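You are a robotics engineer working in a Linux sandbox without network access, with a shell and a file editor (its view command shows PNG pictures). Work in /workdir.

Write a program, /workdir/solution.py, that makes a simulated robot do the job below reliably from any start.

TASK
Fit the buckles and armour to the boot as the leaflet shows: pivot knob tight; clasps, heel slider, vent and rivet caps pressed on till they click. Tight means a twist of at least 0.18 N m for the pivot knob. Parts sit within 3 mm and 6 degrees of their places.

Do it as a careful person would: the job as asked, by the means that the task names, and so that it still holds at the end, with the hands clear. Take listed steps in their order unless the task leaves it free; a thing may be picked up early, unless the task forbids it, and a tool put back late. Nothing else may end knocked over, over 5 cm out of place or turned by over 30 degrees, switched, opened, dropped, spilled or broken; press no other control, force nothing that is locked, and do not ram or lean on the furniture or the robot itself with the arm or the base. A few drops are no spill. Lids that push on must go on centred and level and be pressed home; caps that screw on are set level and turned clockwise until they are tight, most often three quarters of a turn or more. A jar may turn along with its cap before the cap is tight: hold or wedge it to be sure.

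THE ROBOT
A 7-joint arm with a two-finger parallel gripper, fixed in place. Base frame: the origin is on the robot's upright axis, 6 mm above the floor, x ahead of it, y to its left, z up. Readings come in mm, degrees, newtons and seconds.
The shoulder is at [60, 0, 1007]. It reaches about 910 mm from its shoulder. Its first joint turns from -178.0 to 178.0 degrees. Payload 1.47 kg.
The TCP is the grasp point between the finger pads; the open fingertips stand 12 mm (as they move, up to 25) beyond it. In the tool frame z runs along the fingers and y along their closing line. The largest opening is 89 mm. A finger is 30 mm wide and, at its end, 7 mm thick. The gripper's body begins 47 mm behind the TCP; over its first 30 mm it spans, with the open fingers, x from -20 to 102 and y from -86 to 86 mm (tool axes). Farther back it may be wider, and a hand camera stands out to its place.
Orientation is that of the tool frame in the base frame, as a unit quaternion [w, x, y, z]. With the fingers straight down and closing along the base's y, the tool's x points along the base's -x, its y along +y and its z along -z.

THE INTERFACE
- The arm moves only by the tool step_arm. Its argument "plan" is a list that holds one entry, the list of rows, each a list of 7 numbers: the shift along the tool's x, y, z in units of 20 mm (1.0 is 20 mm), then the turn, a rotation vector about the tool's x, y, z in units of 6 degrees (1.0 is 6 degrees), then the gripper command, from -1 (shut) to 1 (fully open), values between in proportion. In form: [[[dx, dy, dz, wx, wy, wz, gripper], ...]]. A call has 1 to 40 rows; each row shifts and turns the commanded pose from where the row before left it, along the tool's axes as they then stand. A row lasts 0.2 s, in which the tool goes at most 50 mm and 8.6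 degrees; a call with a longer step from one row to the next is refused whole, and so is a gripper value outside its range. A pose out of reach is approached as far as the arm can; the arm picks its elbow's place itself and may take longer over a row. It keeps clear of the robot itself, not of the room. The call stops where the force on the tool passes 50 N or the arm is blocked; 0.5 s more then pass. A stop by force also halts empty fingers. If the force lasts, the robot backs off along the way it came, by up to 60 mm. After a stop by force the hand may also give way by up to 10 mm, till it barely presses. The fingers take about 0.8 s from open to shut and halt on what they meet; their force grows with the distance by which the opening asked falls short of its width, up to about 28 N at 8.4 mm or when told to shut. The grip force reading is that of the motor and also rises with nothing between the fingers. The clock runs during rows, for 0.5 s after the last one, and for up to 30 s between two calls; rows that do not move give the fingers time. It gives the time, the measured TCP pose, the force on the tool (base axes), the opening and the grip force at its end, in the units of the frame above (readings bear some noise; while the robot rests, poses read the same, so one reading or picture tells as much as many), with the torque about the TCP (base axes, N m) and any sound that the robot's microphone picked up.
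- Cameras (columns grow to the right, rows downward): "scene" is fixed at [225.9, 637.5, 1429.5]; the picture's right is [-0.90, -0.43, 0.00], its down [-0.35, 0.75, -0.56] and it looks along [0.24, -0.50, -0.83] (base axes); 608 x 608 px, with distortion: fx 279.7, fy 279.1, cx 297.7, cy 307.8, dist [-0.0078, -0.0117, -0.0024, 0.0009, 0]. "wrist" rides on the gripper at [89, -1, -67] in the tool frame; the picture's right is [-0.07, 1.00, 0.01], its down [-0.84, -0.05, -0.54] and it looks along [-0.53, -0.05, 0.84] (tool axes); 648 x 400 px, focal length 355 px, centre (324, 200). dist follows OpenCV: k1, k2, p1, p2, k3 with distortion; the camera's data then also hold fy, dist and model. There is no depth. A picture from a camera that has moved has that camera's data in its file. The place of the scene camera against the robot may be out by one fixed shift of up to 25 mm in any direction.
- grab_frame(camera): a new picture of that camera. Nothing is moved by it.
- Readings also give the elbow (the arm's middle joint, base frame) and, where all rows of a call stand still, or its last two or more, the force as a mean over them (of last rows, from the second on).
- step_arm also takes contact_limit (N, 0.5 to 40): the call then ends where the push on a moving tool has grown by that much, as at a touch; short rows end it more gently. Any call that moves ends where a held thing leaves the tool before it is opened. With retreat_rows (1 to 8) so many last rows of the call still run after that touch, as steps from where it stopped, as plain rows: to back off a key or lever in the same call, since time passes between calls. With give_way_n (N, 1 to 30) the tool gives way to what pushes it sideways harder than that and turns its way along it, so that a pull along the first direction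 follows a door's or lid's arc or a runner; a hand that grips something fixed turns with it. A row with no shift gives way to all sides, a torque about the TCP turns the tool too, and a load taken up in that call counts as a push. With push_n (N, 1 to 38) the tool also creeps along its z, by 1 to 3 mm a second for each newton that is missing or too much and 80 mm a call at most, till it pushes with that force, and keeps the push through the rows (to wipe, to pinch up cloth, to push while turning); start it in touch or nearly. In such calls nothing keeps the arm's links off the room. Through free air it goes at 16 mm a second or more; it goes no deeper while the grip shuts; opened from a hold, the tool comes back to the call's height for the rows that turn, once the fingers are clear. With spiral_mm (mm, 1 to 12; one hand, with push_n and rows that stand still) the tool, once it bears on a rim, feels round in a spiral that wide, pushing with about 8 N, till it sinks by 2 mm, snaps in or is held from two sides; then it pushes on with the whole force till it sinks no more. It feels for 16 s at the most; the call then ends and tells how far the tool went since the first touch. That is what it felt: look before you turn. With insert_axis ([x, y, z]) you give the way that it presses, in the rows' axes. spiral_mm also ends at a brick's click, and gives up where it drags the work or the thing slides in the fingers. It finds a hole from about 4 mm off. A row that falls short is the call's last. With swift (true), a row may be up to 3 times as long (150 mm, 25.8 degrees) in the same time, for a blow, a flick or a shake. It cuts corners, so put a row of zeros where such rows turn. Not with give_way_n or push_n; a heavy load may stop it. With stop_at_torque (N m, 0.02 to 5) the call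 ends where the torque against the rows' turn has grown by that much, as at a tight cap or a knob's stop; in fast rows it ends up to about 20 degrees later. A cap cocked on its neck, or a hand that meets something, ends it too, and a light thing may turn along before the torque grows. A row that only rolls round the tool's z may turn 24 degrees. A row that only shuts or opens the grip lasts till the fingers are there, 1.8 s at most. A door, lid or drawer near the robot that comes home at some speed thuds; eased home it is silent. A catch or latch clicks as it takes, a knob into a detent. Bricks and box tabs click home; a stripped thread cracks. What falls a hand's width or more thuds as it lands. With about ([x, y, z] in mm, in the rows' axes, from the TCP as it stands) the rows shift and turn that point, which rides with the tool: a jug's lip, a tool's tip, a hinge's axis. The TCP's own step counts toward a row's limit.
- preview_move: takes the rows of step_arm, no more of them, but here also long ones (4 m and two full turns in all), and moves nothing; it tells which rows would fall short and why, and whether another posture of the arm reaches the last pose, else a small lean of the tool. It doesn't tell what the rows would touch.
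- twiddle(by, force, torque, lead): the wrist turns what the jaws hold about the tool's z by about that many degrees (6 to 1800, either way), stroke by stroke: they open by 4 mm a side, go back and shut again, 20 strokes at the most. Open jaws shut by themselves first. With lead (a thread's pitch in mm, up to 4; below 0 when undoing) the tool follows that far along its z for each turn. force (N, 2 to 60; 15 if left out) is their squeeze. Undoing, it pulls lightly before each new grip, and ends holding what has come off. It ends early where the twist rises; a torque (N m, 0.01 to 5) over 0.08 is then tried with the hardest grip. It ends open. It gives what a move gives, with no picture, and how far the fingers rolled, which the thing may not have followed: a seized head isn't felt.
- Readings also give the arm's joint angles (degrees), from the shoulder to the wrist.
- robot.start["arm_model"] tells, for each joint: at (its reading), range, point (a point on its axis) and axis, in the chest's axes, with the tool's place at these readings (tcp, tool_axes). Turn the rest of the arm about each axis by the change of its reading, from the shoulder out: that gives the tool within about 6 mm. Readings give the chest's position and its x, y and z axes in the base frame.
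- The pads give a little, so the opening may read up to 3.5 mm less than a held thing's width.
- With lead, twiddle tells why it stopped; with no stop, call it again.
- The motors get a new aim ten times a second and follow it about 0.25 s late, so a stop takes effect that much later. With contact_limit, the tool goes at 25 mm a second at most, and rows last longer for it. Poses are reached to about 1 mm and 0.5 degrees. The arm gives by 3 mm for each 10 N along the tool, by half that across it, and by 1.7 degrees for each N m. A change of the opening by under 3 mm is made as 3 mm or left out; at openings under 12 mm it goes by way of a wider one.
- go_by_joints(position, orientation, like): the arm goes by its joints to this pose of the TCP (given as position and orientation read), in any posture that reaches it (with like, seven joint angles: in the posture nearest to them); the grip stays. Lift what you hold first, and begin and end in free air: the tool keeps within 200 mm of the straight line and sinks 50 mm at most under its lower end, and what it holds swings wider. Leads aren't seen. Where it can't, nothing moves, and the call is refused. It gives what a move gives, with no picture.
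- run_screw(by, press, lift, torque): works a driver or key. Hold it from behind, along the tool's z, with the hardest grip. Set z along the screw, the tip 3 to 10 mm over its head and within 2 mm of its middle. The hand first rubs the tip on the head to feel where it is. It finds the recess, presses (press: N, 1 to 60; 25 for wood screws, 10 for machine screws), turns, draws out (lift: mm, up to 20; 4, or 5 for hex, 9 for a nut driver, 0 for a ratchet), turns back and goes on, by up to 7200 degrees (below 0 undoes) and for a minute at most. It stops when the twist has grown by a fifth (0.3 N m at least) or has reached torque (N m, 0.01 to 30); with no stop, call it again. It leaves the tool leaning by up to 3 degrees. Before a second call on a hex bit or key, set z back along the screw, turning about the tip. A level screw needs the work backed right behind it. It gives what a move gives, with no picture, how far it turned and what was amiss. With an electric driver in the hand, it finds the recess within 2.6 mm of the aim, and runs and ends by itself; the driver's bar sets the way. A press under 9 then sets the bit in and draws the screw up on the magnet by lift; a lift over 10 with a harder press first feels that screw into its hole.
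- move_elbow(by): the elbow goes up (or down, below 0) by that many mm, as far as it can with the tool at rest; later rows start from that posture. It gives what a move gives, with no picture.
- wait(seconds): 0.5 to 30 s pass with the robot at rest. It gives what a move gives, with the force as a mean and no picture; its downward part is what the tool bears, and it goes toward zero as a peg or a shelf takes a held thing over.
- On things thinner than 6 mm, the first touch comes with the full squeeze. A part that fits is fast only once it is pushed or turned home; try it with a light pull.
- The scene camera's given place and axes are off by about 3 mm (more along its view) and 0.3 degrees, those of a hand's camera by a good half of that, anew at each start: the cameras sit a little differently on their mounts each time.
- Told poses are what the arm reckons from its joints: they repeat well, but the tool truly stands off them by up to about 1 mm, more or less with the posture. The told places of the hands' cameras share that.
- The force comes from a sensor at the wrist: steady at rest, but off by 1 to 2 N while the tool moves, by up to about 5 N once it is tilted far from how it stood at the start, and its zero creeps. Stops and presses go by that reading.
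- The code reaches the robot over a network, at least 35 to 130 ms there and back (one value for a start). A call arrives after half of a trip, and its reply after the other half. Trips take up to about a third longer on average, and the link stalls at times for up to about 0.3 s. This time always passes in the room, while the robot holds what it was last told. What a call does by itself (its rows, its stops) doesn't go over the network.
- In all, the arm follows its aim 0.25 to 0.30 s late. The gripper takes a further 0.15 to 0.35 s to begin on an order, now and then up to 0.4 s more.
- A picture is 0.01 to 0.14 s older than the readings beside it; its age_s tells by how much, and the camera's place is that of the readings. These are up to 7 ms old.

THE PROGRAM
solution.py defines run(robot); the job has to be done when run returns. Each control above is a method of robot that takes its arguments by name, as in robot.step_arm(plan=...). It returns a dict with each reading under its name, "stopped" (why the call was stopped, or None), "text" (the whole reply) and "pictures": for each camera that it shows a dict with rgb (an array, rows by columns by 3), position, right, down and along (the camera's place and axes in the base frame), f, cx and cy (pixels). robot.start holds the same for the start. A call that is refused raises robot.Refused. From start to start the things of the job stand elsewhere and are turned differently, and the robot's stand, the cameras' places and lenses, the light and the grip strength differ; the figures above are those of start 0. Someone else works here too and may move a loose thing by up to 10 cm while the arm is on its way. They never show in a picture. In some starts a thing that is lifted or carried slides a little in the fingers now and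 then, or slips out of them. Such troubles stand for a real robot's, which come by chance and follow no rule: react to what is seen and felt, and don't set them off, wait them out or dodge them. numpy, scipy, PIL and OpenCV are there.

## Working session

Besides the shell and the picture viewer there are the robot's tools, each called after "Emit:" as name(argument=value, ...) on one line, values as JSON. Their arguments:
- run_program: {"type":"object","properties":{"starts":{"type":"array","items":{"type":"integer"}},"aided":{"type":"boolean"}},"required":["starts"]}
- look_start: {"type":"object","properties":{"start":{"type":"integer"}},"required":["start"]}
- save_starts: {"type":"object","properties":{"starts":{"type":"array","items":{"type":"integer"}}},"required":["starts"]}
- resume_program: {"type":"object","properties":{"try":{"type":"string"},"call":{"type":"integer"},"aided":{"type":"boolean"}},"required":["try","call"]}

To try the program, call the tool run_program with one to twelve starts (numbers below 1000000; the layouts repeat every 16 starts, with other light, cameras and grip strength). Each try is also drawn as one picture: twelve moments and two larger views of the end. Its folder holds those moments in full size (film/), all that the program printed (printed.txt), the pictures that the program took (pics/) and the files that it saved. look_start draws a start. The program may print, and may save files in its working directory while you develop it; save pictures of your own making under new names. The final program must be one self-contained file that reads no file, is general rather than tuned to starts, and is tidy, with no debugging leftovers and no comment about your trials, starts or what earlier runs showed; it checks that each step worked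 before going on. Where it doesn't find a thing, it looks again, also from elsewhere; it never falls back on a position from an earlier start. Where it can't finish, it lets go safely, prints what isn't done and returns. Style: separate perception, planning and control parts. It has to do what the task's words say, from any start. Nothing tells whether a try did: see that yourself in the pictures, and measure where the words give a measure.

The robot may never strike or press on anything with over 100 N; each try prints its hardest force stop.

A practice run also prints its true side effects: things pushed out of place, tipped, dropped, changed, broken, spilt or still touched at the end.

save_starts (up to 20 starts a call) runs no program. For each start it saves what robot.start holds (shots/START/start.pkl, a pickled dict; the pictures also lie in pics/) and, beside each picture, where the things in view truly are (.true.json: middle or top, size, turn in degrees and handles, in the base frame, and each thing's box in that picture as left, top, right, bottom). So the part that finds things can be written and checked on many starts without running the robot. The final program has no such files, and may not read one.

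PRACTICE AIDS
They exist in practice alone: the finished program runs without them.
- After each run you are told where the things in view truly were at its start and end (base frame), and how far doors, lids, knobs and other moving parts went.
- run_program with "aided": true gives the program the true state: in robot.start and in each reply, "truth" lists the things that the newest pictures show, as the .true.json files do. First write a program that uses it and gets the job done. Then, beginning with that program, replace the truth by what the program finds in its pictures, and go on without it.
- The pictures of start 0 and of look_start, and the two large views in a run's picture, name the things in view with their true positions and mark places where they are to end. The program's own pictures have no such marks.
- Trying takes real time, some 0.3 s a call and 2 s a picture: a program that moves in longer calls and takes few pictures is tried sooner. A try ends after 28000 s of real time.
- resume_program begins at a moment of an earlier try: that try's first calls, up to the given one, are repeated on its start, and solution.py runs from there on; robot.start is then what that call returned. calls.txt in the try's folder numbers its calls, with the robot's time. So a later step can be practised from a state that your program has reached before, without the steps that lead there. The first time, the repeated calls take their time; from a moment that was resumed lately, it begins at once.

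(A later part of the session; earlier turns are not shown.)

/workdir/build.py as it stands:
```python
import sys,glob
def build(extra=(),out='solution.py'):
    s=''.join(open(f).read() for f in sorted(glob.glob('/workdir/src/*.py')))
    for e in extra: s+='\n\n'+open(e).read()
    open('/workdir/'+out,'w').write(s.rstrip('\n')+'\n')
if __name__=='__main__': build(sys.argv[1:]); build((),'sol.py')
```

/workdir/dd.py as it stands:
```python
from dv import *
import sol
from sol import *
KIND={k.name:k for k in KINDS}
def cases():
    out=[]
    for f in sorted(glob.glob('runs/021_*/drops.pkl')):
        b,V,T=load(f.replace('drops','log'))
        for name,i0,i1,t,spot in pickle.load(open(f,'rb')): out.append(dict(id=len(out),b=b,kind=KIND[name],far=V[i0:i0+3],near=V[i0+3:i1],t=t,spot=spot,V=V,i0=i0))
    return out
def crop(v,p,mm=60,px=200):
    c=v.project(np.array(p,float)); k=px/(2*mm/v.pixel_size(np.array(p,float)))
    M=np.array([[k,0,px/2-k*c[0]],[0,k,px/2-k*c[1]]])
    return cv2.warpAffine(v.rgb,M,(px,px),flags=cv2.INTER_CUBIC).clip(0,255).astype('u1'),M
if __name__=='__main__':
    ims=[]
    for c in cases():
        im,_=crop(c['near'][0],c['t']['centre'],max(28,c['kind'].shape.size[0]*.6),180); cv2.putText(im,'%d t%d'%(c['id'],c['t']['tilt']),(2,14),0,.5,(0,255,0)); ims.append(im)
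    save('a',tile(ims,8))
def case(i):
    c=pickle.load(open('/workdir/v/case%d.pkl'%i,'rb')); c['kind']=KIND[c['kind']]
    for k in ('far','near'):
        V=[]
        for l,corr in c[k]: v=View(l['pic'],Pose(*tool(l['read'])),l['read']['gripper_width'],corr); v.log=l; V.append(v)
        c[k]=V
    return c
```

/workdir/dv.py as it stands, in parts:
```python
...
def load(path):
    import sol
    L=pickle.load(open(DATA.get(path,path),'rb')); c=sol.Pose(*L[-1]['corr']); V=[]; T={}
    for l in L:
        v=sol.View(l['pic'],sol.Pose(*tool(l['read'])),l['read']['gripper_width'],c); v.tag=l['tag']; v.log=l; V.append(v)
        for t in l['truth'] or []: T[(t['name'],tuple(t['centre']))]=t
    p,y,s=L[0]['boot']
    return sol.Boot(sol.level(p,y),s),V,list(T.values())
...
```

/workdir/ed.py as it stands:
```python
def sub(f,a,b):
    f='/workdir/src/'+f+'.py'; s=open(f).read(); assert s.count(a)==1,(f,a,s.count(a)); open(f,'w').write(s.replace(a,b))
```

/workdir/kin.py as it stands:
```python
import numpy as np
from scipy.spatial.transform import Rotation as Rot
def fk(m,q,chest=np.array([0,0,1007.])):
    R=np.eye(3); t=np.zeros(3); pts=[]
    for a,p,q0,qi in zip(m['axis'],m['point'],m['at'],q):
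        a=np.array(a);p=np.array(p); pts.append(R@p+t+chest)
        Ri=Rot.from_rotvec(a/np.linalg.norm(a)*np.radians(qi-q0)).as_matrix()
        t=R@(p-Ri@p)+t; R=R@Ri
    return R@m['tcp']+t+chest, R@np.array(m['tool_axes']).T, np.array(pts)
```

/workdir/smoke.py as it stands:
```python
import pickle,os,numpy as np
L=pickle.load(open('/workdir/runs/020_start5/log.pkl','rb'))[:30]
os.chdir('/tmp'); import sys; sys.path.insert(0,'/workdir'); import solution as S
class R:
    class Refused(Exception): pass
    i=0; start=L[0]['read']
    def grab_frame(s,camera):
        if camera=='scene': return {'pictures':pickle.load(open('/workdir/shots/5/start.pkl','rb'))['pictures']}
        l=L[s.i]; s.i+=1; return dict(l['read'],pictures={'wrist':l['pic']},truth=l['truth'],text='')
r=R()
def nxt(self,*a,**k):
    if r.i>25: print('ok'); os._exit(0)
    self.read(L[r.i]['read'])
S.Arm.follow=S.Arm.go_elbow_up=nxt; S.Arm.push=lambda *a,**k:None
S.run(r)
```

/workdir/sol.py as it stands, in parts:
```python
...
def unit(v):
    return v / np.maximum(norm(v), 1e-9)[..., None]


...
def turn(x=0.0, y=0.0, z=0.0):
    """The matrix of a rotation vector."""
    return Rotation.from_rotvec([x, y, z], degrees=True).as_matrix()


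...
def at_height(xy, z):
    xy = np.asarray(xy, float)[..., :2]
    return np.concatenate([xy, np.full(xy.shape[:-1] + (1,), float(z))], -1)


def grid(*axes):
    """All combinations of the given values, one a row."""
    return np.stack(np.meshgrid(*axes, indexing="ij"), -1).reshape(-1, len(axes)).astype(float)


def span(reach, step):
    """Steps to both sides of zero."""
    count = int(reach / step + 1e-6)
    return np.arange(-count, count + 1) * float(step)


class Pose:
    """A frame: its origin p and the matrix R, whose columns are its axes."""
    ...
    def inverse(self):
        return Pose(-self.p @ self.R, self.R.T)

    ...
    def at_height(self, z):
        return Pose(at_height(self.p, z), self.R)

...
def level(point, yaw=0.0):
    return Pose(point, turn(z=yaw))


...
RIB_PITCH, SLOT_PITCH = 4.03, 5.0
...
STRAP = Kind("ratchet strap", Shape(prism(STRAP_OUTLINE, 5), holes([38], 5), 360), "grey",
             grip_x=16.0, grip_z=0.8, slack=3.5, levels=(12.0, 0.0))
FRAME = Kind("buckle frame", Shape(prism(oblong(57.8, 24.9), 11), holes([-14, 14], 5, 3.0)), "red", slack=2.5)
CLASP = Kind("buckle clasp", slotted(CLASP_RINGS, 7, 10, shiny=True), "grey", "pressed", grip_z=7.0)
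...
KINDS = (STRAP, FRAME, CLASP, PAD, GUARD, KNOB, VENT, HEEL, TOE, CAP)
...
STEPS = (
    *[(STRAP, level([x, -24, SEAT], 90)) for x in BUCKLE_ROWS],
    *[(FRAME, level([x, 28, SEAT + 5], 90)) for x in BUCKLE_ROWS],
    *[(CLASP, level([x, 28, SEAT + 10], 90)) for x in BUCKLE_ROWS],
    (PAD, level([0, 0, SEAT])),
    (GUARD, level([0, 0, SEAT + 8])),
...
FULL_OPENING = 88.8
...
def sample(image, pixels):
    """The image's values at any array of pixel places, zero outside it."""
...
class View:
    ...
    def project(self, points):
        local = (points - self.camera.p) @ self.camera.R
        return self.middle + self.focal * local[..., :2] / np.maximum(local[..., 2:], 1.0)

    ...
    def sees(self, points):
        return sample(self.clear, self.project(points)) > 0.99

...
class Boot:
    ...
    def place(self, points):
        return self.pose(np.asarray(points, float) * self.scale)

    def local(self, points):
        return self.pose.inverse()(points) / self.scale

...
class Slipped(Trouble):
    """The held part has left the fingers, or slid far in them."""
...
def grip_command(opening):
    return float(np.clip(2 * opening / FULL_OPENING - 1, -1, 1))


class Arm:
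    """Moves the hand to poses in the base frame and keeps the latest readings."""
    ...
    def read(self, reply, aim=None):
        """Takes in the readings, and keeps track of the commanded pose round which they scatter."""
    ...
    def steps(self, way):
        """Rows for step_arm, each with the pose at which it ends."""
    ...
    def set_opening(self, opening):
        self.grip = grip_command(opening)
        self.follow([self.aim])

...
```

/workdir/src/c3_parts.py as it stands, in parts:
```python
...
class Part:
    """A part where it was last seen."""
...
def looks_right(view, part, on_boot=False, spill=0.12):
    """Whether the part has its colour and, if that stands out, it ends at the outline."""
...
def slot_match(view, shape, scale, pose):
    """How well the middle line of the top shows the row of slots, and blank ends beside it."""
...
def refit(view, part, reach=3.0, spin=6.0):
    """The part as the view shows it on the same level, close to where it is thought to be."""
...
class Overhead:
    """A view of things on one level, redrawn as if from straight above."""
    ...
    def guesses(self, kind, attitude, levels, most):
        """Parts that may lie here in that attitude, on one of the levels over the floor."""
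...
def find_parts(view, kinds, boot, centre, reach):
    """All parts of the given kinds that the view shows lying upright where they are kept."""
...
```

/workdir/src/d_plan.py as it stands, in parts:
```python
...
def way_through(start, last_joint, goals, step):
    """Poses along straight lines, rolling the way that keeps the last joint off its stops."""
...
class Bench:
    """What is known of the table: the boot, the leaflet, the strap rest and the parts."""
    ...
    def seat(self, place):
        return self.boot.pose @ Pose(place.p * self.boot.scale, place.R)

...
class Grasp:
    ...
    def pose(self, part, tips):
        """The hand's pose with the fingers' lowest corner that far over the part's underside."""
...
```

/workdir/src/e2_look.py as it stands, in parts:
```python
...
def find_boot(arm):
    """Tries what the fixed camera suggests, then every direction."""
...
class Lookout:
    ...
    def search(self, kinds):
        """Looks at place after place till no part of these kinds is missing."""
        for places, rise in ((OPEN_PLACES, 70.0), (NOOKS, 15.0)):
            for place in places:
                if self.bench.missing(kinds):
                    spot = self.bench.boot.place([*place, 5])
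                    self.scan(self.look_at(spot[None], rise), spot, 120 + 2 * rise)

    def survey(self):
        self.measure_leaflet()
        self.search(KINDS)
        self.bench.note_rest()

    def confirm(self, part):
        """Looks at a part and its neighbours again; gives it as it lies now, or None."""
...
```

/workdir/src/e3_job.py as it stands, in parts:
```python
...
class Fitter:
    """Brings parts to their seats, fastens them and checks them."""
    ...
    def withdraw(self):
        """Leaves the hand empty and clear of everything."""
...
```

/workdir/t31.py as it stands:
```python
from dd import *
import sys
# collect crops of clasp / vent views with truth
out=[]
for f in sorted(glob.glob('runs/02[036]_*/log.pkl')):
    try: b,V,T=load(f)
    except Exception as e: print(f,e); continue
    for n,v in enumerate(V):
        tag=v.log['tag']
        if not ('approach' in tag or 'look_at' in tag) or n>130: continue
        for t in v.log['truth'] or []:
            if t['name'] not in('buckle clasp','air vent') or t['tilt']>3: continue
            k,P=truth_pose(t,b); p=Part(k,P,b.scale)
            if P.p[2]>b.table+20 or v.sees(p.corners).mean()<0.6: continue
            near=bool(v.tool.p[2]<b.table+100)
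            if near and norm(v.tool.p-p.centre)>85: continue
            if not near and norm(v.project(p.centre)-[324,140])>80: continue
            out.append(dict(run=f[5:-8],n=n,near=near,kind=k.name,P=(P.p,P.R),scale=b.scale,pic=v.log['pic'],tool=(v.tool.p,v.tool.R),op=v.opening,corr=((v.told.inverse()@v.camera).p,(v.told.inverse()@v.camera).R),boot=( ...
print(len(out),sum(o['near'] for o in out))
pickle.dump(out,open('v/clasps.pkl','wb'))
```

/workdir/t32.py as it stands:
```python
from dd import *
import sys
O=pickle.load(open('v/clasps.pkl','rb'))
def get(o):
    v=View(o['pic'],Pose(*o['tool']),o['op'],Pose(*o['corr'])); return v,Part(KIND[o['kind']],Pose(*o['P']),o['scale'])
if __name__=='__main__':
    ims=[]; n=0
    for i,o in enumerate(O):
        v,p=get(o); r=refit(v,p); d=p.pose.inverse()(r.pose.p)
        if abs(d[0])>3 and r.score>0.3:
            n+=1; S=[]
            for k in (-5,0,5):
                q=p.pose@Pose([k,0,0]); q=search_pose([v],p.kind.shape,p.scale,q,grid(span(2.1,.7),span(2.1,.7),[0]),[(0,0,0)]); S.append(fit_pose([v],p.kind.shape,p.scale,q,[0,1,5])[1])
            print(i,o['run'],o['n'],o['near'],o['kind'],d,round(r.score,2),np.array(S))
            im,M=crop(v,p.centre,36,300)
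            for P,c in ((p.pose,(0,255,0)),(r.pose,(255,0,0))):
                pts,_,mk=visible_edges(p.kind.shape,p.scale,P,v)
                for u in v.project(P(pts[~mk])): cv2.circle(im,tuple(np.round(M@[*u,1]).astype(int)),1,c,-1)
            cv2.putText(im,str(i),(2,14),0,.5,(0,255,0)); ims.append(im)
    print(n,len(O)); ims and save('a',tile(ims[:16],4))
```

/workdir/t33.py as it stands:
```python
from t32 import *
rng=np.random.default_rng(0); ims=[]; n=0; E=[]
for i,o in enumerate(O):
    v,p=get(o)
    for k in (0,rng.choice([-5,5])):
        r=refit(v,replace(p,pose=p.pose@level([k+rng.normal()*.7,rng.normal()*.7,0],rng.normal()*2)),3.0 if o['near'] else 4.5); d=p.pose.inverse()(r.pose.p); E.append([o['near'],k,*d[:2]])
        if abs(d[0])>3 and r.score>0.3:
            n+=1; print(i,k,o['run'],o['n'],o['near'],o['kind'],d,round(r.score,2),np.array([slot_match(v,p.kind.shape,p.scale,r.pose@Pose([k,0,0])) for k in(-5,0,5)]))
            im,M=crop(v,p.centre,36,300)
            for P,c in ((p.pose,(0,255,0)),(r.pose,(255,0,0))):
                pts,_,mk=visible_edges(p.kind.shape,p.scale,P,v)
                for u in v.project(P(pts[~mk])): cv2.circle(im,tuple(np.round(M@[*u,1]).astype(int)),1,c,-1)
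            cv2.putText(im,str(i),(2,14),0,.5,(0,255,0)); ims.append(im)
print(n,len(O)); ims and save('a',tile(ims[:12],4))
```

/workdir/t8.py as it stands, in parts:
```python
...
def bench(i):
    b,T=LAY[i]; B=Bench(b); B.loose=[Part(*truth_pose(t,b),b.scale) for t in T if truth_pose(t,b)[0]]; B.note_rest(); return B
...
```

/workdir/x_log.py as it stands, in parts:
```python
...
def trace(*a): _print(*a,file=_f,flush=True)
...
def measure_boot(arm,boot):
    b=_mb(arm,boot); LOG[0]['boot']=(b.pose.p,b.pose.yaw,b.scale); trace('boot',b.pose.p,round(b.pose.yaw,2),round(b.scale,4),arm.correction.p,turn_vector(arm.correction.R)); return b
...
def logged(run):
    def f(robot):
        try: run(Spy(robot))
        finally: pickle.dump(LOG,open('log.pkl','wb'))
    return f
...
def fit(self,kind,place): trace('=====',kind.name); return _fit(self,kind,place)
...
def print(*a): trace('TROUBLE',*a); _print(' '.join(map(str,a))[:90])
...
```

View /workdir/v/a.png

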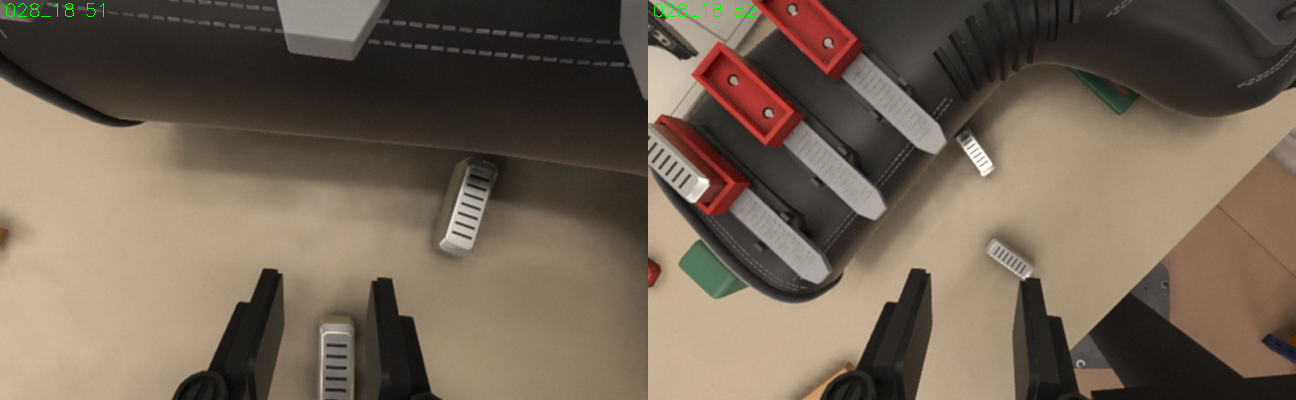

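```bash
cd /workdir && python3 build.py && sed -n '/^#243 /,/^#255 /p' runs/028_start18/trace.txt | sed -E 's/ +/ /g' | cut -c1-190; python3 - <<'E'
from dd import *
from kin import fk
m=pickle.load(open('shots/5/start.pkl','rb'))['arm_model']
b,V,T=load('runs/028_start18/log.pkl')
for p in find_parts(V[52],KINDS[2:],b,b.place([-91,-65,8]),150): print(p.kind.name,b.local(p.centre),p.score,p.centre,p.pose.yaw-b.pose.yaw)
p,R,pts=fk(m,[3, 24, 40, 149, -154, 52, 157]); print(b.local(p),b.local(pts),R)
E
```

```text
#243 go/follow 7 {'contact_limit': 4.0} [418.4, 298.7, 761.4] F [0.3, 0.3, -0.4] w 31.8 0.1 [3, 24, 40, 149, -154, 52, 157] 
#244 feel/follow 8 {'contact_limit': 2.5} [418.1, 298.3, 760.7] F [0.1, 0.0, -0.1] w 31.8 0.1 [3, 24, 40, 149, -154, 52, 157] stopped in row 3: touch
#245 go/follow 1 [417.6, 299.9, 761.6] F [0.4, 0.0, -0.6] w 31.8 0.1 [2, 24, 40, 149, -154, 51, 158] 
#246 set_opening/follow 1 [418.0, 299.4, 761.6] F [0.6, 0.2, -0.4] w 15.9 28.3 [2, 24, 40, 149, -154, 52, 158] 
grip -0.01 28.3 tips 3.2
low 74 0s
#247 go/follow 6 [383.6, 283.1, 806.0] F [0.4, 0.2, -0.8] w 15.9 28.1 [2, 5, 37, 147, -108, 15, 114] 
#248 go/follow 15 [283.0, 305.0, 806.1] F [0.4, 0.3, -0.8] w 15.9 28.2 [38, 27, 45, 132, -68, 86, 161] 
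#249 go/follow 2 [283.8, 305.6, 784.8] F [0.6, 0.3, -0.7] w 15.9 28.1 [40, 31, 43, 132, -70, 86, 164] 
#250 feel/follow 15 {'contact_limit': 3.0} [297.5, 296.8, 776.7] F [0.1, 0.6, 0.0] w 15.9 28.4 [39, 31, 41, 133, -72, 84, 164] stopped in row 8: touch
#251 set_opening/follow 1 [297.5, 296.7, 776.7] F [0.3, 0.4, -0.5] w 24.1 0.0 [39, 31, 41, 133, -72, 84, 164] 
#252 go/follow 7 [265.8, 316.5, 926.3] F [0.6, 0.5, -0.5] w 24.1 0.0 [36, 6, 51, 131, -52, 87, 144] 
#253 travel/raise_elbow 0 {'by': 300} [265.4, 316.3, 926.2] F [0.6, 0.3, -0.7] w 24.1 0.0 [36, 6, 51, 131, -52, 88, 144] out of reach, approached as far as the arm can: row 1
#254 go/follow 19 [303.0, 244.1, 926.0] F [0.4, 0.1, -0.6] w 24.1 0.1 [48, -28, -3, 152, -1, 48, -2] 
#255 pic 54
buckle clasp [-93.8  -63.95   8.  ] 0.4183494644494691 [450.49 316.98 739.93] 79.90847635061489
[-106.08 -102.23   30.46] [[-103.13 -594.91  289.99]
 [-103.13 -594.91  289.99]
 [ -27.26 -494.52  572.6 ]
 [ -32.29 -442.03  555.32]
 [-121.33 -286.48  230.8 ]
 [-121.33 -286.48  230.8 ]
 [-139.24 -232.47  113.87]] [[ 0.47  0.44  0.77]
 [ 0.24 -0.9   0.37]
 [ 0.85  0.01 -0.53]]
```

```bash
cd /workdir && python3 - <<'E'
from dd import *
b,V,T=load('runs/028_start18/log.pkl'); v=V[52]
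o=Overhead(v,b,b.place([-91,-65,8]),150)
for g in o.guesses(CLASP,turn(),[0],14):
    p=refit(v,g,4.5); print(b.local(g.centre).round(),b.local(p.centre).round(),round(p.score,2),v.sees(p.corners).mean(),looks_right(v,p),np.array([slot_match(v,p.kind.shape,p.scale,p.pose@Pose([k,0,0])) for k in(-10,-5,0,5,10)]))
E
sed -i "s/02\[036\]_/02[0368]_/" t31.py; python3 t31.py
```

```text
[-95. -74.   8.] [-94. -64.   8.] 0.42 1.0 True [ 0.01 -0.02  0.08  0.09  0.12]
[-96. -86.   8.] [-97. -94.   8.] 0.3 1.0 True [ 0.17  0.14  0.13  0.04 -0.25]
[-92. -64.   8.] [-92. -54.   8.] 0.32 1.0 True [0.06 0.08 0.11 0.17 0.26]
[-91. -53.   8.] [-93. -48.   8.] 0.23 1.0 True [0.07 0.1  0.2  0.16 0.  ]
[-148. -168.    8.] [-146. -169.    8.] 0.7 0.78125 True [0.51 0.65 0.93 0.38 0.27]
[-148. -162.    8.] [-146. -169.    8.] 0.7 0.78125 True [0.53 0.65 0.93 0.38 0.27]
[-19.   8.   8.] [-17.   9.   8.] 0.16 1.0 True [-0.11 -0.24  0.31  0.28 -0.08]
[-107.   58.    8.] [-103.   74.    8.] 0.23 1.0 False [0.13 0.09 0.17 0.24 0.28]
[ 30. -24.   8.] [ 33. -29.   8.] 0.17 0.96875 True [-0.05 -0.29  0.29  0.08  0.07]
[-137.  -31.    8.] [-135.  -26.    8.] 0.31 1.0 True [0.23 0.42 0.49 0.33 0.08]
[-105.   73.    8.] [-98.  80.   8.] 0.23 1.0 False [ 0.17  0.25  0.27  0.18 -0.12]
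[-89. -38.   8.] [-91. -45.   8.] 0.23 1.0 False [ 0.03  0.14  0.25  0.01 -0.06]
[-138.  -15.    8.] [-135.  -26.    8.] 0.31 1.0 True [0.23 0.42 0.49 0.33 0.09]
[-222.  -37.    8.] [-220.  -33.    8.] 0.21 1.0 True [0.25 0.33 0.45 0.34 0.09]
404 157
```

```bash
cd /workdir && cat > t35.py <<'E'
from t32 import *
import sol
def make(mode):
    def sm(view, shape, scale, pose):
        end, _, top = shape.rings[-1].max(0)
        xs = span(end - 1.5, 0.25)
        pattern = np.minimum(abs(xs[:, None] - shape.slots).min(1), SLOT_PITCH / 2)
        line = pose(grid(xs, span(2, 1), [top]) * scale).reshape(len(xs), -1, 3)
        shown = view.sees(line).all(1)
        profile = sample(view.tone, view.project(line)).mean((1, 2))
        r=0
        for deg in mode:
            a, b = (shown * (values - np.polyval(np.polyfit(xs,values,deg,w=shown+1e-6),xs)) for values in (profile, pattern))
            r+=float(unit(a) @ unit(b))
        return r/len(mode)
    return sm
for mode in ((0,),(1,),(2,),(3,),(1,4)):
    sol.slot_match=make(mode); rng=np.random.default_rng(0); bad=[]
    for i,o in enumerate(O):
        v,p=get(o)
        for k in (0,rng.choice([-5,5])):
            r=refit(v,replace(p,pose=p.pose@level([k+rng.normal()*.7,rng.normal()*.7,0],rng.normal()*2)),3.0 if o['near'] else 4.5); d=p.pose.inverse()(r.pose.p)
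            if abs(d[0])>3 and r.score>0.3: bad.append('%d/%d:%.0f m%.2f'%(i,k,d[0],sol.slot_match(v,p.kind.shape,p.scale,r.pose)))
    print(mode,len(bad),bad[:14])
E
python3 t35.py
```

```text
(0,) 9 ['113/0:6 m0.66', '315/0:10 m0.08', '315/5:10 m0.08', '316/-5:-13 m0.26', '323/-5:-15 m0.34', '328/0:-10 m0.25', '328/-5:-15 m0.29', '397/0:6 m0.54', '397/-5:6 m0.54']
(1,) 5 ['315/0:10 m0.16', '315/5:10 m0.16', '323/-5:-15 m0.37', '328/0:-10 m0.25', '328/-5:-15 m0.31']
(2,) 2 ['94/5:9 m0.70', '308/-5:-9 m0.66']
(3,) 2 ['94/5:9 m0.73', '308/-5:-9 m0.69']
(1, 4) 1 ['328/0:-10 m0.46']
```

```bash
cd /workdir && python3 - <<'E'
from ed import sub
sub('c3_parts','''    a, b = (shown * (values - np.average(values, weights=shown + 1e-9)) for values in (profile, pattern))
''','''    a, b = (shown * (ys - np.polyval(np.polyfit(xs, ys, 2, w=shown + 1e-3), xs)) for ys in (profile, pattern))
''')
sub('c3_parts','''        options = [pose @ Pose([shift, 0.0, 0.0]) for shift in span(2, 1) * SLOT_PITCH * part.scale]
        pose = max(options, key=lambda option: slot_match(view, shape, part.scale, option))
''','''        options = {k: pose @ Pose([k * SLOT_PITCH * part.scale, 0.0, 0.0]) for k in span(2, 1)}
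        pose = options[max(options, key=lambda k: slot_match(view, shape, part.scale, options[k]) - 0.03 * abs(k))]
''')
sub('e3_job','''        self.lookout.confirm(part)
''','''        self.lookout.confirm(part)
        self.lookout.search([part.kind])
''')
E
python3 build.py; python3 t33.py
cat > xd.py <<'E'
def run(robot):
    arm = Arm(robot)
    fitter = Fitter(arm, Bench(measure_boot(arm, find_boot(arm)))); bench=fitter.bench; picker=fitter.picker
    fitter.lookout.survey()
    rng=np.random.default_rng(int(abs(bench.boot.pose.p[0])*100)); G['drop']=False
    line_up=Fitter.line_up
    def dropping(self,seat):
        if not G['drop']: return line_up(self,seat)
        G['drop']=False
        hover=(seat@picker.held.pose.inverse()).at_height(bench.travel_height+8)
        way=way_through(arm.aim,arm.joints[6],[hover],40)
        rows,aims=map(list,zip(*arm.steps(way)))
        k=int(rng.integers(0,max(1,min(40,len(rows))-2))); rows=rows[:k+4][:40]
        for r in rows[k:]: r[6]=grip_command(arm.opening+8)
        arm.grip=rows[-1][6]
        arm.read(robot.step_arm(plan=[rows]))
        trace('DROP',picker.held.kind.name,bench.boot.local(aims[k].p).round())
        raise Slipped('DROP')
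    Fitter.line_up=dropping
    for kind,place in STEPS:
        G['drop']=rng.random()<(0.5 if kind in (STRAP,FRAME) else 1)
        try: fitter.fit(kind,place)
        except Trouble as why:
            print('FAILED',why); picker.held=None; arm.set_opening(FULL_OPENING)
            bench.fitted.append(Part(kind,bench.seat(place),bench.boot.scale))
    fitter.withdraw()
run=logged(run)
E
python3 build.py x_log.py xd.py && python3 -u smoke.py
```

```text
308 -5 028_start18 20 False air vent [-9.26 -1.44  0.  ] 0.41 [0.56 0.66 0.5 ]
1 404Traceback (most recent call last):
  File "/workdir/smoke.py", line 15, in <module>
    S.run(r)
    ~~~~~^^^
  File "/workdir/solution.py", line 2143, in f
    try: run(Spy(robot))
         ~~~^^^^^^^^^^^^
  File "/workdir/solution.py", line 2202, in run
    try: fitter.fit(kind,place)
         ~~~~~~~~~~^^^^^^^^^^^^
  File "/workdir/solution.py", line 2174, in fit
    def fit(self,kind,place): trace('=====',kind.name); return _fit(self,kind,place)
                                                               ~~~~^^^^^^^^^^^^^^^^^
  File "/workdir/solution.py", line 2074, in fit
    self.attempt(kind, place)
    ~~~~~~~~~~~~^^^^^^^^^^^^^
  File "/workdir/solution.py", line 2062, in attempt
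    self.set_on(self.line_up(seat))
                ~~~~~~~~~~~~^^^^^^
  File "/workdir/solution.py", line 2196, in dropping
    arm.read(robot.step_arm(plan=[rows]))
             ~~~~~~~~~~~~~~^^^^^^^^^^^^^
  File "/workdir/solution.py", line 2132, in f
    G['n']+=1; y=getattr(s.r,name)(**k)
                 ~~~~~~~^^^^^^^^^^
AttributeError: 'R' object has no attribute 'step_arm'
```

Emit:
run_program(starts=[2,12,7,1], aided=true)

```text
start 2: the program ran to its end; ended at 3539 s after 2008 calls; force stops 0; side effects: boot pivot on the floor; boot rivet1 on the floor; picture: runs/029_start2/film.png
truly, at the start (base frame, mm): ratchet strap middle [166.0, 543.0, 749.0], turned -59.0 degrees; buckle frame middle [678.0, 135.0, 740.0], turned -81.0 degrees; ratchet strap middle [190.0, 503.0, 749.0], turned -59.0 degrees; buckle frame middle [237.0, 613.0, 740.0], turned -30.0 degrees; ratchet strap middle [214.0, 463.0, 749.0], turned -59.0 degrees; buckle frame middle [280.0, 568.0, 740.0], turned -68.0 degrees; ankle pad middle [560.0, 60.0, 739.0], turned -37.0 degrees; ankle guard middle [665.0, 4.0, 739.0], turned 20.0 degrees; toe slider middle [745.0, -62.0, 740.0], turned -35.0 degrees; buckle clasp middle [385.0, 342.0, 742.0], turned -45.0 degrees; buckle clasp middle [313.0, 380.0, 742.0], turned -67.0 degrees; buckle clasp middle [442.0, 311.0, 742.0], turned -61.0 degrees; pivot knob middle [558.0, -62.0, 741.0], turned -36.0 degrees; heel slider middle [372.0, 666.0, 741.0], turned -40.0 degrees; air vent middle [621.0, 87.0, 741.0], turned -1.0 degrees; rivet cap middle [611.0, -111.0, 740.0], turned -13.0 degrees
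truly, at the end (base frame, mm): 
ratchet strap: DROP
ratchet strap: the fingers missed it
ratchet strap: the fingers missed it
ratchet strap: it slipped out of the fingers
ratchet strap: the fingers missed it
ratchet strap: it slipped out of the fingers
ratchet strap: the fingers missed it
ratchet strap: the fingers missed it
ratchet strap: it slipped out of the fingers
ratchet strap: the fingers missed it
ratchet strap: the fingers missed it
ratchet strap: the fingers missed it
FAILED the ratchet strap would not go on
ratchet strap: the fingers missed it
ratchet strap: it slipped out of the fingers
ratchet strap: the fingers missed it
ratchet strap: it slipped out of the fingers
ratchet strap: the fingers missed it
ratchet strap: the fingers missed it
ratchet strap: DROP
buckle frame: DROP
buckle clasp: DROP
buckle clasp: DROP
buckle clasp: the arm fell short
buckle clasp: the arm fell short
buckle clasp: the arm fell short
buckle clasp: the arm fell short
buckle clasp: the arm fell short
buckle clasp: the arm fell short
buckle clasp: the arm fell short
buckle clasp: the arm fell short
buckle clasp: the arm fell short
buckle clasp: the arm fell short
buckle clasp: the arm fell short
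FAILED the buckle clasp would not go on
buckle clasp: DROP
ankle pad: DROP
ankle pad: it slipped out of the fingers
ankle guard: DROP
pivot knob: DROP
FAILED no pivot knob was found
air vent: DROP
heel slider: DROP
toe slider: DROP
rivet cap: DROP
FAILED no rivet cap was found

start 12: the program did not end by itself; ended at 7701 s after 4140 calls; force stops 0; side effects: none; picture: runs/029_start12/film.png
truly, at the start (base frame, mm): ratchet strap middle [53.0, 563.0, 751.0], turned -14.0 degrees; buckle frame middle [727.0, 110.0, 742.0], turned 110.0 degrees; ratchet strap middle [103.0, 550.0, 751.0], turned -14.0 degrees; buckle frame middle [298.0, 417.0, 742.0], turned -170.0 degrees; ratchet strap middle [153.0, 538.0, 751.0], turned -14.0 degrees; buckle frame middle [196.0, 641.0, 742.0], turned -34.0 degrees; ankle pad middle [533.0, 115.0, 741.0], turned -33.0 degrees; ankle guard middle [627.0, 221.0, 741.0], turned -51.0 degrees; toe slider middle [79.0, 703.0, 742.0], turned 123.0 degrees; buckle clasp middle [120.0, 662.0, 745.0], turned 111.0 degrees; buckle clasp middle [196.0, 370.0, 745.0], turned -42.0 degrees; buckle clasp middle [655.0, 331.0, 745.0], turned -4.0 degrees; pivot knob middle [556.0, 62.0, 744.0], turned -55.0 degrees; heel slider middle [300.0, 336.0, 744.0], turned -39.0 degrees; air vent middle [621.0, 45.0, 743.0], turned 124.0 degrees; strap rest middle [103.0, 551.0, 742.0], turned -14.0 degrees
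truly, at the end (base frame, mm): ratchet strap middle [391.0, 448.0, 865.0], turned -39.0 degrees; buckle frame middle [355.0, 533.0, 867.0], turned 142.0 degrees; ratchet strap middle [306.0, 516.0, 865.0], turned -39.0 degrees; buckle frame middle [338.0, 557.0, 873.0], turned 141.0 degrees; ratchet strap middle [348.0, 482.0, 865.0], turned -39.0 degrees; buckle frame middle [424.0, 489.0, 873.0], turned 141.0 degrees; ankle pad middle [497.0, 395.0, 867.0], turned -151.0 degrees; ankle guard middle [579.0, 159.0, 778.0], turned -140.0 degrees; toe slider middle [459.0, 238.0, 868.0], turned -39.0 degrees; buckle clasp middle [137.0, 436.0, 745.0], turned -174.0 degrees; buckle clasp middle [381.0, 523.0, 881.0], turned -38.0 degrees; buckle clasp middle [339.0, 557.0, 881.0], turned -38.0 degrees; pivot knob middle [496.0, 395.0, 887.0], turned -33.0 degrees; heel slider middle [568.0, 377.0, 870.0], turned -38.0 degrees; air vent middle [656.0, 3.0, 743.0], turned 179.0 degrees; rivet cap middle [446.0, 222.0, 880.0], turned 3.0 degrees
buckle frame: DROP
buckle frame: DROP
buckle frame: the fingers missed it
buckle clasp: DROP
buckle clasp: DROP
buckle clasp: the arm fell short
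buckle clasp: the hand can't get at it
buckle clasp: the hand can't get at it
buckle clasp: the hand can't get at it
buckle clasp: the hand can't get at it
buckle clasp: the hand can't get at it
buckle clasp: the hand can't get at it
buckle clasp: the hand can't get at it
buckle clasp: the hand can't get at it
buckle clasp: the hand can't get at it
buckle clasp: it could not be taken upright
buckle clasp: it could not be taken upright
buckle clasp: it could not be taken upright
FAILED the buckle clasp would not go on
ankle pad: DROP
ankle guard: DROP
FAILED no ankle guard was found
pivot knob: DROP
air vent: DROP
air vent: it could not be taken upright
air vent: stopped in row 21: the arm was blocked; the commanded pose is now the measured o
air vent: stopped in row 21: the arm was blocked; the commanded pose is now the measured o
air vent: it could not be taken upright
air vent: it could not be taken upright
air vent: it could not be taken upright
air vent: it could not be taken upright
air vent: it could not be taken upright
air vent: it could not be taken upright
air vent: it could not be taken upright
air vent: it could not be taken upright
FAILED the air vent would not go on
heel slider: DROP
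toe slider: DROP
rivet cap: DROP
FAILED no rivet cap was found

start 7: the program ran to its end; ended at 7529 s after 4004 calls; force stops 0; side effects: boot rivet1 on the floor; picture: runs/029_start7/film.png
truly, at the start (base frame, mm): ratchet strap middle [45.0, 618.0, 764.0], turned -49.0 degrees; buckle frame middle [303.0, 360.0, 754.0], turned 158.0 degrees; ratchet strap middle [76.0, 582.0, 764.0], turned -49.0 degrees; buckle frame middle [-9.0, 701.0, 754.0], turned 119.0 degrees; ratchet strap middle [108.0, 546.0, 764.0], turned -49.0 degrees; buckle frame middle [680.0, 70.0, 754.0], turned 115.0 degrees; ankle pad middle [482.0, 98.0, 753.0], turned -49.0 degrees; ankle guard middle [571.0, 171.0, 753.0], turned -72.0 degrees; toe slider middle [230.0, 672.0, 754.0], turned 111.0 degrees; buckle clasp middle [214.0, 503.0, 757.0], turned -70.0 degrees; buckle clasp middle [159.0, 700.0, 757.0], turned -56.0 degrees; buckle clasp middle [370.0, 346.0, 757.0], turned -8.0 degrees; pivot knob middle [751.0, 193.0, 756.0], turned -36.0 degrees; heel slider middle [647.0, 220.0, 756.0], turned -22.0 degrees; air vent middle [570.0, 41.0, 755.0], turned -58.0 degrees; rivet cap middle [615.0, 303.0, 754.0], turned -66.0 degrees
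truly, at the end (base frame, mm): 
ratchet strap: DROP
buckle frame: DROP
buckle frame: DROP
buckle frame: the fingers met something
FAILED no buckle frame was found
buckle clasp: DROP
buckle clasp: the arm fell short
buckle clasp: DROP
buckle clasp: the arm fell short
buckle clasp: the arm fell short
buckle clasp: the arm fell short
buckle clasp: the arm fell short
buckle clasp: the arm fell short
buckle clasp: the arm fell short
buckle clasp: the arm fell short
buckle clasp: the arm fell short
buckle clasp: the arm fell short
buckle clasp: the arm fell short
buckle clasp: the arm fell short
buckle clasp: the arm fell short
FAILED the buckle clasp would not go on
ankle pad: DROP
ankle guard: DROP
pivot knob: DROP
air vent: DROP
air vent: it could not be taken upright
air vent: it could not be taken upright
air vent: it could not be taken upright
air vent: it could not be taken upright
heel slider: DROP
toe slider: DROP
rivet cap: DROP
FAILED no rivet cap was found

start 1: the program ran to its end; ended at 9631 s after 4248 calls; force stops 1, the hardest at 83 N; side effects: none; picture: runs/029_start1/film.png
truly, at the start (base frame, mm): ratchet strap middle [75.0, 532.0, 762.0], turned -36.0 degrees; buckle frame middle [160.0, 627.0, 753.0], turned -18.0 degrees; ratchet strap middle [113.0, 504.0, 762.0], turned -36.0 degrees; buckle frame middle [228.0, 671.0, 753.0], turned -69.0 degrees; ratchet strap middle [150.0, 477.0, 762.0], turned -36.0 degrees; buckle frame middle [757.0, -59.0, 753.0], turned -42.0 degrees; ankle pad middle [472.0, 24.0, 751.0], turned -56.0 degrees; ankle guard middle [646.0, 56.0, 752.0], turned -76.0 degrees; toe slider middle [248.0, 484.0, 753.0], turned -34.0 degrees; buckle clasp middle [169.0, 399.0, 755.0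], turned -38.0 degrees; buckle clasp middle [286.0, 372.0, 755.0], turned -20.0 degrees; buckle clasp middle [809.0, 119.0, 755.0], turned -179.0 degrees; pivot knob middle [676.0, 196.0, 754.0], turned -31.0 degrees; heel slider middle [582.0, 92.0, 754.0], turned 173.0 degrees; air vent middle [434.0, 242.0, 753.0], turned 174.0 degrees; rivet cap middle [544.0, -44.0, 753.0], turned -75.0 degrees
truly, at the end (base frame, mm): ratchet strap middle [387.0, 421.0, 867.0], turned -49.0 degrees; buckle frame middle [275.0, 403.0, 753.0], turned -25.0 degrees; ratchet strap middle [296.0, 384.0, 750.0], turned -32.0 degrees; ratchet strap middle [421.0, 383.0, 867.0], turned -49.0 degrees; buckle frame middle [757.0, -59.0, 753.0], turned -42.0 degrees; ankle guard middle [530.0, 288.0, 876.0], turned -50.0 degrees; toe slider middle [248.0, 484.0, 753.0], turned -34.0 degrees; buckle clasp middle [219.0, 338.0, 756.0], turned 174.0 degrees; buckle clasp middle [458.0, 415.0, 882.0], turned -49.0 degrees; buckle clasp middle [667.0, 191.0, 756.0], turned -125.0 degrees; pivot knob middle [673.0, 227.0, 754.0], turned -69.0 degrees; heel slider middle [581.0, 92.0, 754.0], turned 176.0 degrees; air vent middle [572.0, 15.0, 766.0], turned 154.0 degrees; rivet cap middle [544.0, -44.0, 753.0], turned -75.0 degrees; rivet cap middle [861.0, 82.0, 753.0], turned -54.0 degrees; strap rest middle [113.0, 505.0, 753.0], turned -36.0 degrees
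 stopped in row 6: the force on the tool changed by as much as was asked; the com
air vent: stopped in row 6: the force on the tool changed by as much as was asked; the com
air vent: stopped in row 6: the force on the tool changed by as much as was asked; the com
air vent: stopped in row 6: the force on the tool changed by as much as was asked; the com
air vent: stopped in row 6: the force on the tool changed by as much as was asked; the com
air vent: stopped in row 6: the force on the tool changed by as much as was asked; the com
air vent: DROP
air vent: it could not be taken upright
air vent: it could not be taken upright
air vent: it could not be taken upright
air vent: it could not be taken upright
air vent: the arm fell short
FAILED the air vent would not go on
heel slider: the arm fell short
heel slider: the arm fell short
heel slider: the arm fell short
heel slider: the arm fell short
heel slider: the arm fell short
heel slider: the arm fell short
heel slider: the arm fell short
heel slider: the arm fell short
heel slider: the arm fell short
heel slider: the arm fell short
heel slider: the arm fell short
heel slider: the arm fell short
FAILED the heel slider would not go on
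toe slider: the arm fell short
toe slider: the arm fell short
toe slider: the arm fell short
toe slider: the arm fell short
toe slider: the arm fell short
toe slider: the arm fell short
toe slider: the arm fell short
toe slider: the arm fell short
toe slider: the arm fell short
toe slider: the arm fell short
toe slider: the arm fell short
toe slider: the arm fell short
FAILED the toe slider would not go on
rivet cap: the arm fell short
rivet cap: the arm fell short
rivet cap: the arm fell short
rivet cap: the arm fell short
rivet cap: the arm fell short
rivet cap: the arm fell short
rivet cap: the arm fell short
rivet cap: the arm fell short
rivet cap: the arm fell short
rivet cap: the arm fell short
rivet cap: the arm fell short
rivet cap: the arm fell short
FAILED the rivet cap would not go on
rivet cap: the arm fell short
rivet cap: the arm fell short
rivet cap: the arm fell short
rivet cap: the arm fell short
rivet cap: the arm fell short
rivet cap: the arm fell short
rivet cap: the arm fell short
rivet cap: the arm fell short
rivet cap: the arm fell short
rivet cap: the arm fell short
rivet cap: the arm fell short
rivet cap: the arm fell short
FAILED the rivet cap would not go on
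withdrawing: the arm fell short
withdrawing: the arm fell short
withdrawing: the arm fell short
```

```bash
cd /workdir; ls -la runs/029_*/log.pkl; df -h . | tail -1; cat > seg.sh <<'E'
#!/bin/bash
# seg.sh run_start step [regex] [width]
awk -v k=$2 '/^=====/{n++} n==k' /workdir/runs/${1/_/_start}/trace.txt | grep -E "${3:-^(move|TROUBLE|DROP|strays hunt|grip|near)|short|blocked}" | sed -E 's/ +/ /g; s/out of reach, approached as far as the arm can: //' | cut -c1-${4:-200}
E
chmod +x seg.sh; for s in 2 12 7 1; do echo "== $s: $(awk '/^=====/{n++} /^DROP/{printf "%d:%s ",n,$3} /FAILED/{printf "(F%d) ",n}' runs/029_start$s/trace.txt)"; done; ./seg.sh 029_2 1 | head -22; grep -h "short by" runs/029_*/trace.txt | sed -E 's/ +/ /g; s/out of reach, approached as far as the arm can: //; s/F \[[^]]*\]//' | awk 'NR%9==1' | cut -c1-200 | head -20
```

```text
-rw-r--r-- 1 agent agent 928331800 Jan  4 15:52 runs/029_start1/log.pkl
-rw-r--r-- 1 agent agent 736365608 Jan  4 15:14 runs/029_start12/log.pkl
-rw-r--r-- 1 agent agent 430928647 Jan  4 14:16 runs/029_start2/log.pkl
-rw-r--r-- 1 agent agent 981643562 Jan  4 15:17 runs/029_start7/log.pkl
/dev/vda        252G   12G   70G  15% /
== 2: 1:strap (F1) 2:strap 4:frame 7:clasp 8:clasp (F8) 9:clasp 10:pad 11:guard 12:knob (F12) 13:vent 14:slider 15:slider 16:cap (F17) 
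== 12: 5:frame 6:frame 7:clasp 8:clasp (F9) 10:pad 11:guard (F11) 12:knob 13:vent (F13) 14:slider 15:slider 16:cap (F17) 
== 7: 3:strap 4:frame 5:frame (F6) 7:clasp 8:clasp (F9) 10:pad 11:guard 12:knob 13:vent 14:slider 15:slider 16:cap (F17) 
== 1: 1:strap 2:strap (F3) 4:frame (F5) (F6) 7:clasp 8:clasp 9:clasp 10:pad 11:guard (F12) 13:vent (F13) (F14) (F15) (F16) (F17) 
near 0.9 [ 0.57 -0.14 0. ] [strap 0.90 t0 [-471, -140, 15] T d1.2 t0]
grip 0.17 27.9 tips 0.7
DROP ratchet strap [-361. -74. 209.]
TROUBLE ratchet strap: DROP
strays hunt [-254. -24. 63.] [strap 0.68 t12 [-296, -69, 7] A T d3.7 t14] 21s
move fetch [strap 0.76 t9 [-296, -70, 10] A T d1.0 t14] y0+0 t30 l0 a-27 w17 c14 0s
near 0.86 [ 0.26 -0.19 -0. ] [strap 0.86 t9 [-296, -70, 10] A T d0.8 t14]
TROUBLE ratchet strap: the fingers missed it
move fetch [strap 0.75 t9 [-292, -70, 9] A T d1.6 t13] y0+0 t30 l0 a-27 w17 c13 0s
near 0.86 [0.37 0.08 0.03] [strap 0.86 t9 [-292, -70, 9] A T d1.5 t13]
TROUBLE ratchet strap: the fingers missed it
move fetch [strap 0.76 t8 [-282, -70, 9] A T d1.2 t8] y0+0 t30 l0 a-27 w17 c11 1s
near 0.9 [0.2 0.2 0.04] [strap 0.90 t8 [-282, -69, 9] A T d1.2 t8]
TROUBLE ratchet strap: it slipped out of the fingers
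move fetch [strap 0.75 t8 [-287, -69, 8] A T d1.9 t8] y180+0 t-12 l0 a27 w17 c13 1s
near 0.9 [1.17 0.72 0.2 ] [strap 0.90 t8 [-287, -68, 8] A T d2.5 t8]
TROUBLE ratchet strap: the fingers missed it
move fetch [strap 0.76 t8 [-287, -69, 9] A T d1.2 t8] y0+0 t30 l0 a-27 w17 c12 1s
near 0.89 [0.31 0.16 0.05] [strap 0.89 t8 [-286, -69, 9] A T d1.2 t8]
TROUBLE ratchet strap: it slipped out of the fingers
move fetch [strap 0.73 t7 [-280, -69, 8] A T d2.4 t8] y180+0 t-12 l0 a27 w17 c11 1s
near 0.88 [1. 0.53 0.16] [strap 0.88 t7 [-280, -68, 8] A T d2.6 t8]
#4085 go/follow 26 [225.6, 341.2, 819.2]  w 16.5 28.4 [28, 2, 50, 145, -47, 45, 175] row 22 (row 22: joint 7 at its end (1 is at the shoulder); short by 1.0 mm and 3.0 degrees) | stops so far: 1, the 
#4099 go/follow 4 [221.0, 343.9, 847.1]  w 88.8 0.0 [175, 22, -94, 146, -18, 41, 174] row 1 (row 1: joint 1, 7 at its end (1 is at the shoulder); short by 20.0 mm and 0.0 degrees) | stops so far: 1, t
#4112 go/follow 3 [221.0, 343.9, 847.1]  w 88.8 0.1 [175, 22, -94, 146, -18, 41, 174] row 1 (row 1: the arm would meet the robot's body; short by 32.0 mm and 0.0 degrees) | stops so far: 1, the hardes
#4126 go/follow 4 [221.0, 343.9, 847.1]  w 88.8 0.0 [175, 22, -94, 146, -18, 41, 174] row 1 (row 1: joint 1, 7 at its end (1 is at the shoulder); short by 20.0 mm and 0.0 degrees) | stops so far: 1, t
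#4140 go/follow 3 [221.0, 343.9, 847.1]  w 88.8 0.0 [175, 22, -94, 146, -18, 41, 174] row 1 (row 1: the arm would meet the robot's body; short by 32.0 mm and 0.0 degrees) | stops so far: 1, the hardes
#4154 go/follow 4 [221.0, 343.9, 847.1]  w 88.8 0.1 [175, 22, -94, 146, -18, 41, 174] row 1 (row 1: joint 1, 7 at its end (1 is at the shoulder); short by 20.0 mm and 0.0 degrees) | stops so far: 1, t
#4168 go/follow 3 [221.0, 343.9, 847.1]  w 88.8 0.1 [175, 22, -94, 146, -18, 41, 174] row 1 (row 1: the arm would meet the robot's body; short by 32.0 mm and 0.0 degrees) | stops so far: 1, the hardes
#4182 go/follow 4 [221.0, 343.9, 847.1]  w 88.8 0.0 [175, 22, -94, 146, -18, 41, 174] row 1 (row 1: joint 1, 7 at its end (1 is at the shoulder); short by 20.0 mm and 0.0 degrees) | stops so far: 1, t
#4195 go/follow 3 [221.0, 343.9, 847.1]  w 88.8 0.0 [175, 22, -94, 146, -18, 41, 174] row 1 (row 1: the arm would meet the robot's body; short by 32.0 mm and 0.0 degrees) | stops so far: 1, the hardes
#4210 go/follow 4 [221.0, 343.9, 847.1]  w 88.8 0.0 [175, 22, -94, 146, -18, 41, 174] row 1 (row 1: joint 1, 7 at its end (1 is at the shoulder); short by 20.0 mm and 0.0 degrees) | stops so far: 1, t
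#4223 go/follow 3 [221.0, 343.9, 847.1]  w 88.8 0.0 [175, 22, -94, 146, -18, 41, 174] row 1 (row 1: the arm would meet the robot's body; short by 32.0 mm and 0.0 degrees) | stops so far: 1, the hardes
#4237 go/follow 4 [221.0, 343.9, 847.1]  w 88.8 0.0 [175, 22, -94, 146, -18, 41, 174] row 1 (row 1: joint 1, 7 at its end (1 is at the shoulder); short by 20.0 mm and 0.0 degrees) | stops so far: 1, t
#753 go/follow 21 [309.1, 356.3, 940.4]  w 15.5 27.7 [46, 44, 43, 84, 128, -94, -175] row 17 (row 17: joint 6, 7 at its end (1 is at the shoulder); short by 3.0 mm and 5.0 degrees)
#770 go/follow 5 [301.9, 352.1, 940.2]  w 15.5 27.8 [46, 44, 44, 85, 128, -95, -176] row 1 (row 1: joint 6, 7 at its end (1 is at the shoulder); short by 3.0 mm and 5.0 degrees)
#785 go/follow 4 [293.1, 350.6, 942.3]  w 15.5 27.4 [46, 43, 44, 87, 129, -95, -175] row 1 (row 1: joint 6, 7 at its end (1 is at the shoulder); short by 1.0 mm and 6.0 degrees)
#710 go/follow 6 [99.3, 164.8, 954.4]  w 25.6 0.1 [-60, 43, 175, 157, -26, 97, 105] row 1 (row 1: the arm would meet the robot's body; short by 15.0 mm and 6.0 degrees)
#1306 go/follow 40 [98.8, 165.3, 954.8]  w 25.6 0.0 [-60, 43, 176, 157, -26, 97, 105] row 40 (row 40: the arm would meet the robot's body; short by 6.0 mm and 2.0 degrees)
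#1697 go/follow 6 [98.4, 166.1, 955.7]  w 25.6 0.0 [-60, 43, 175, 157, -26, 97, 104] row 1 (row 1: the arm would meet the robot's body; short by 15.0 mm and 6.0 degrees)
```

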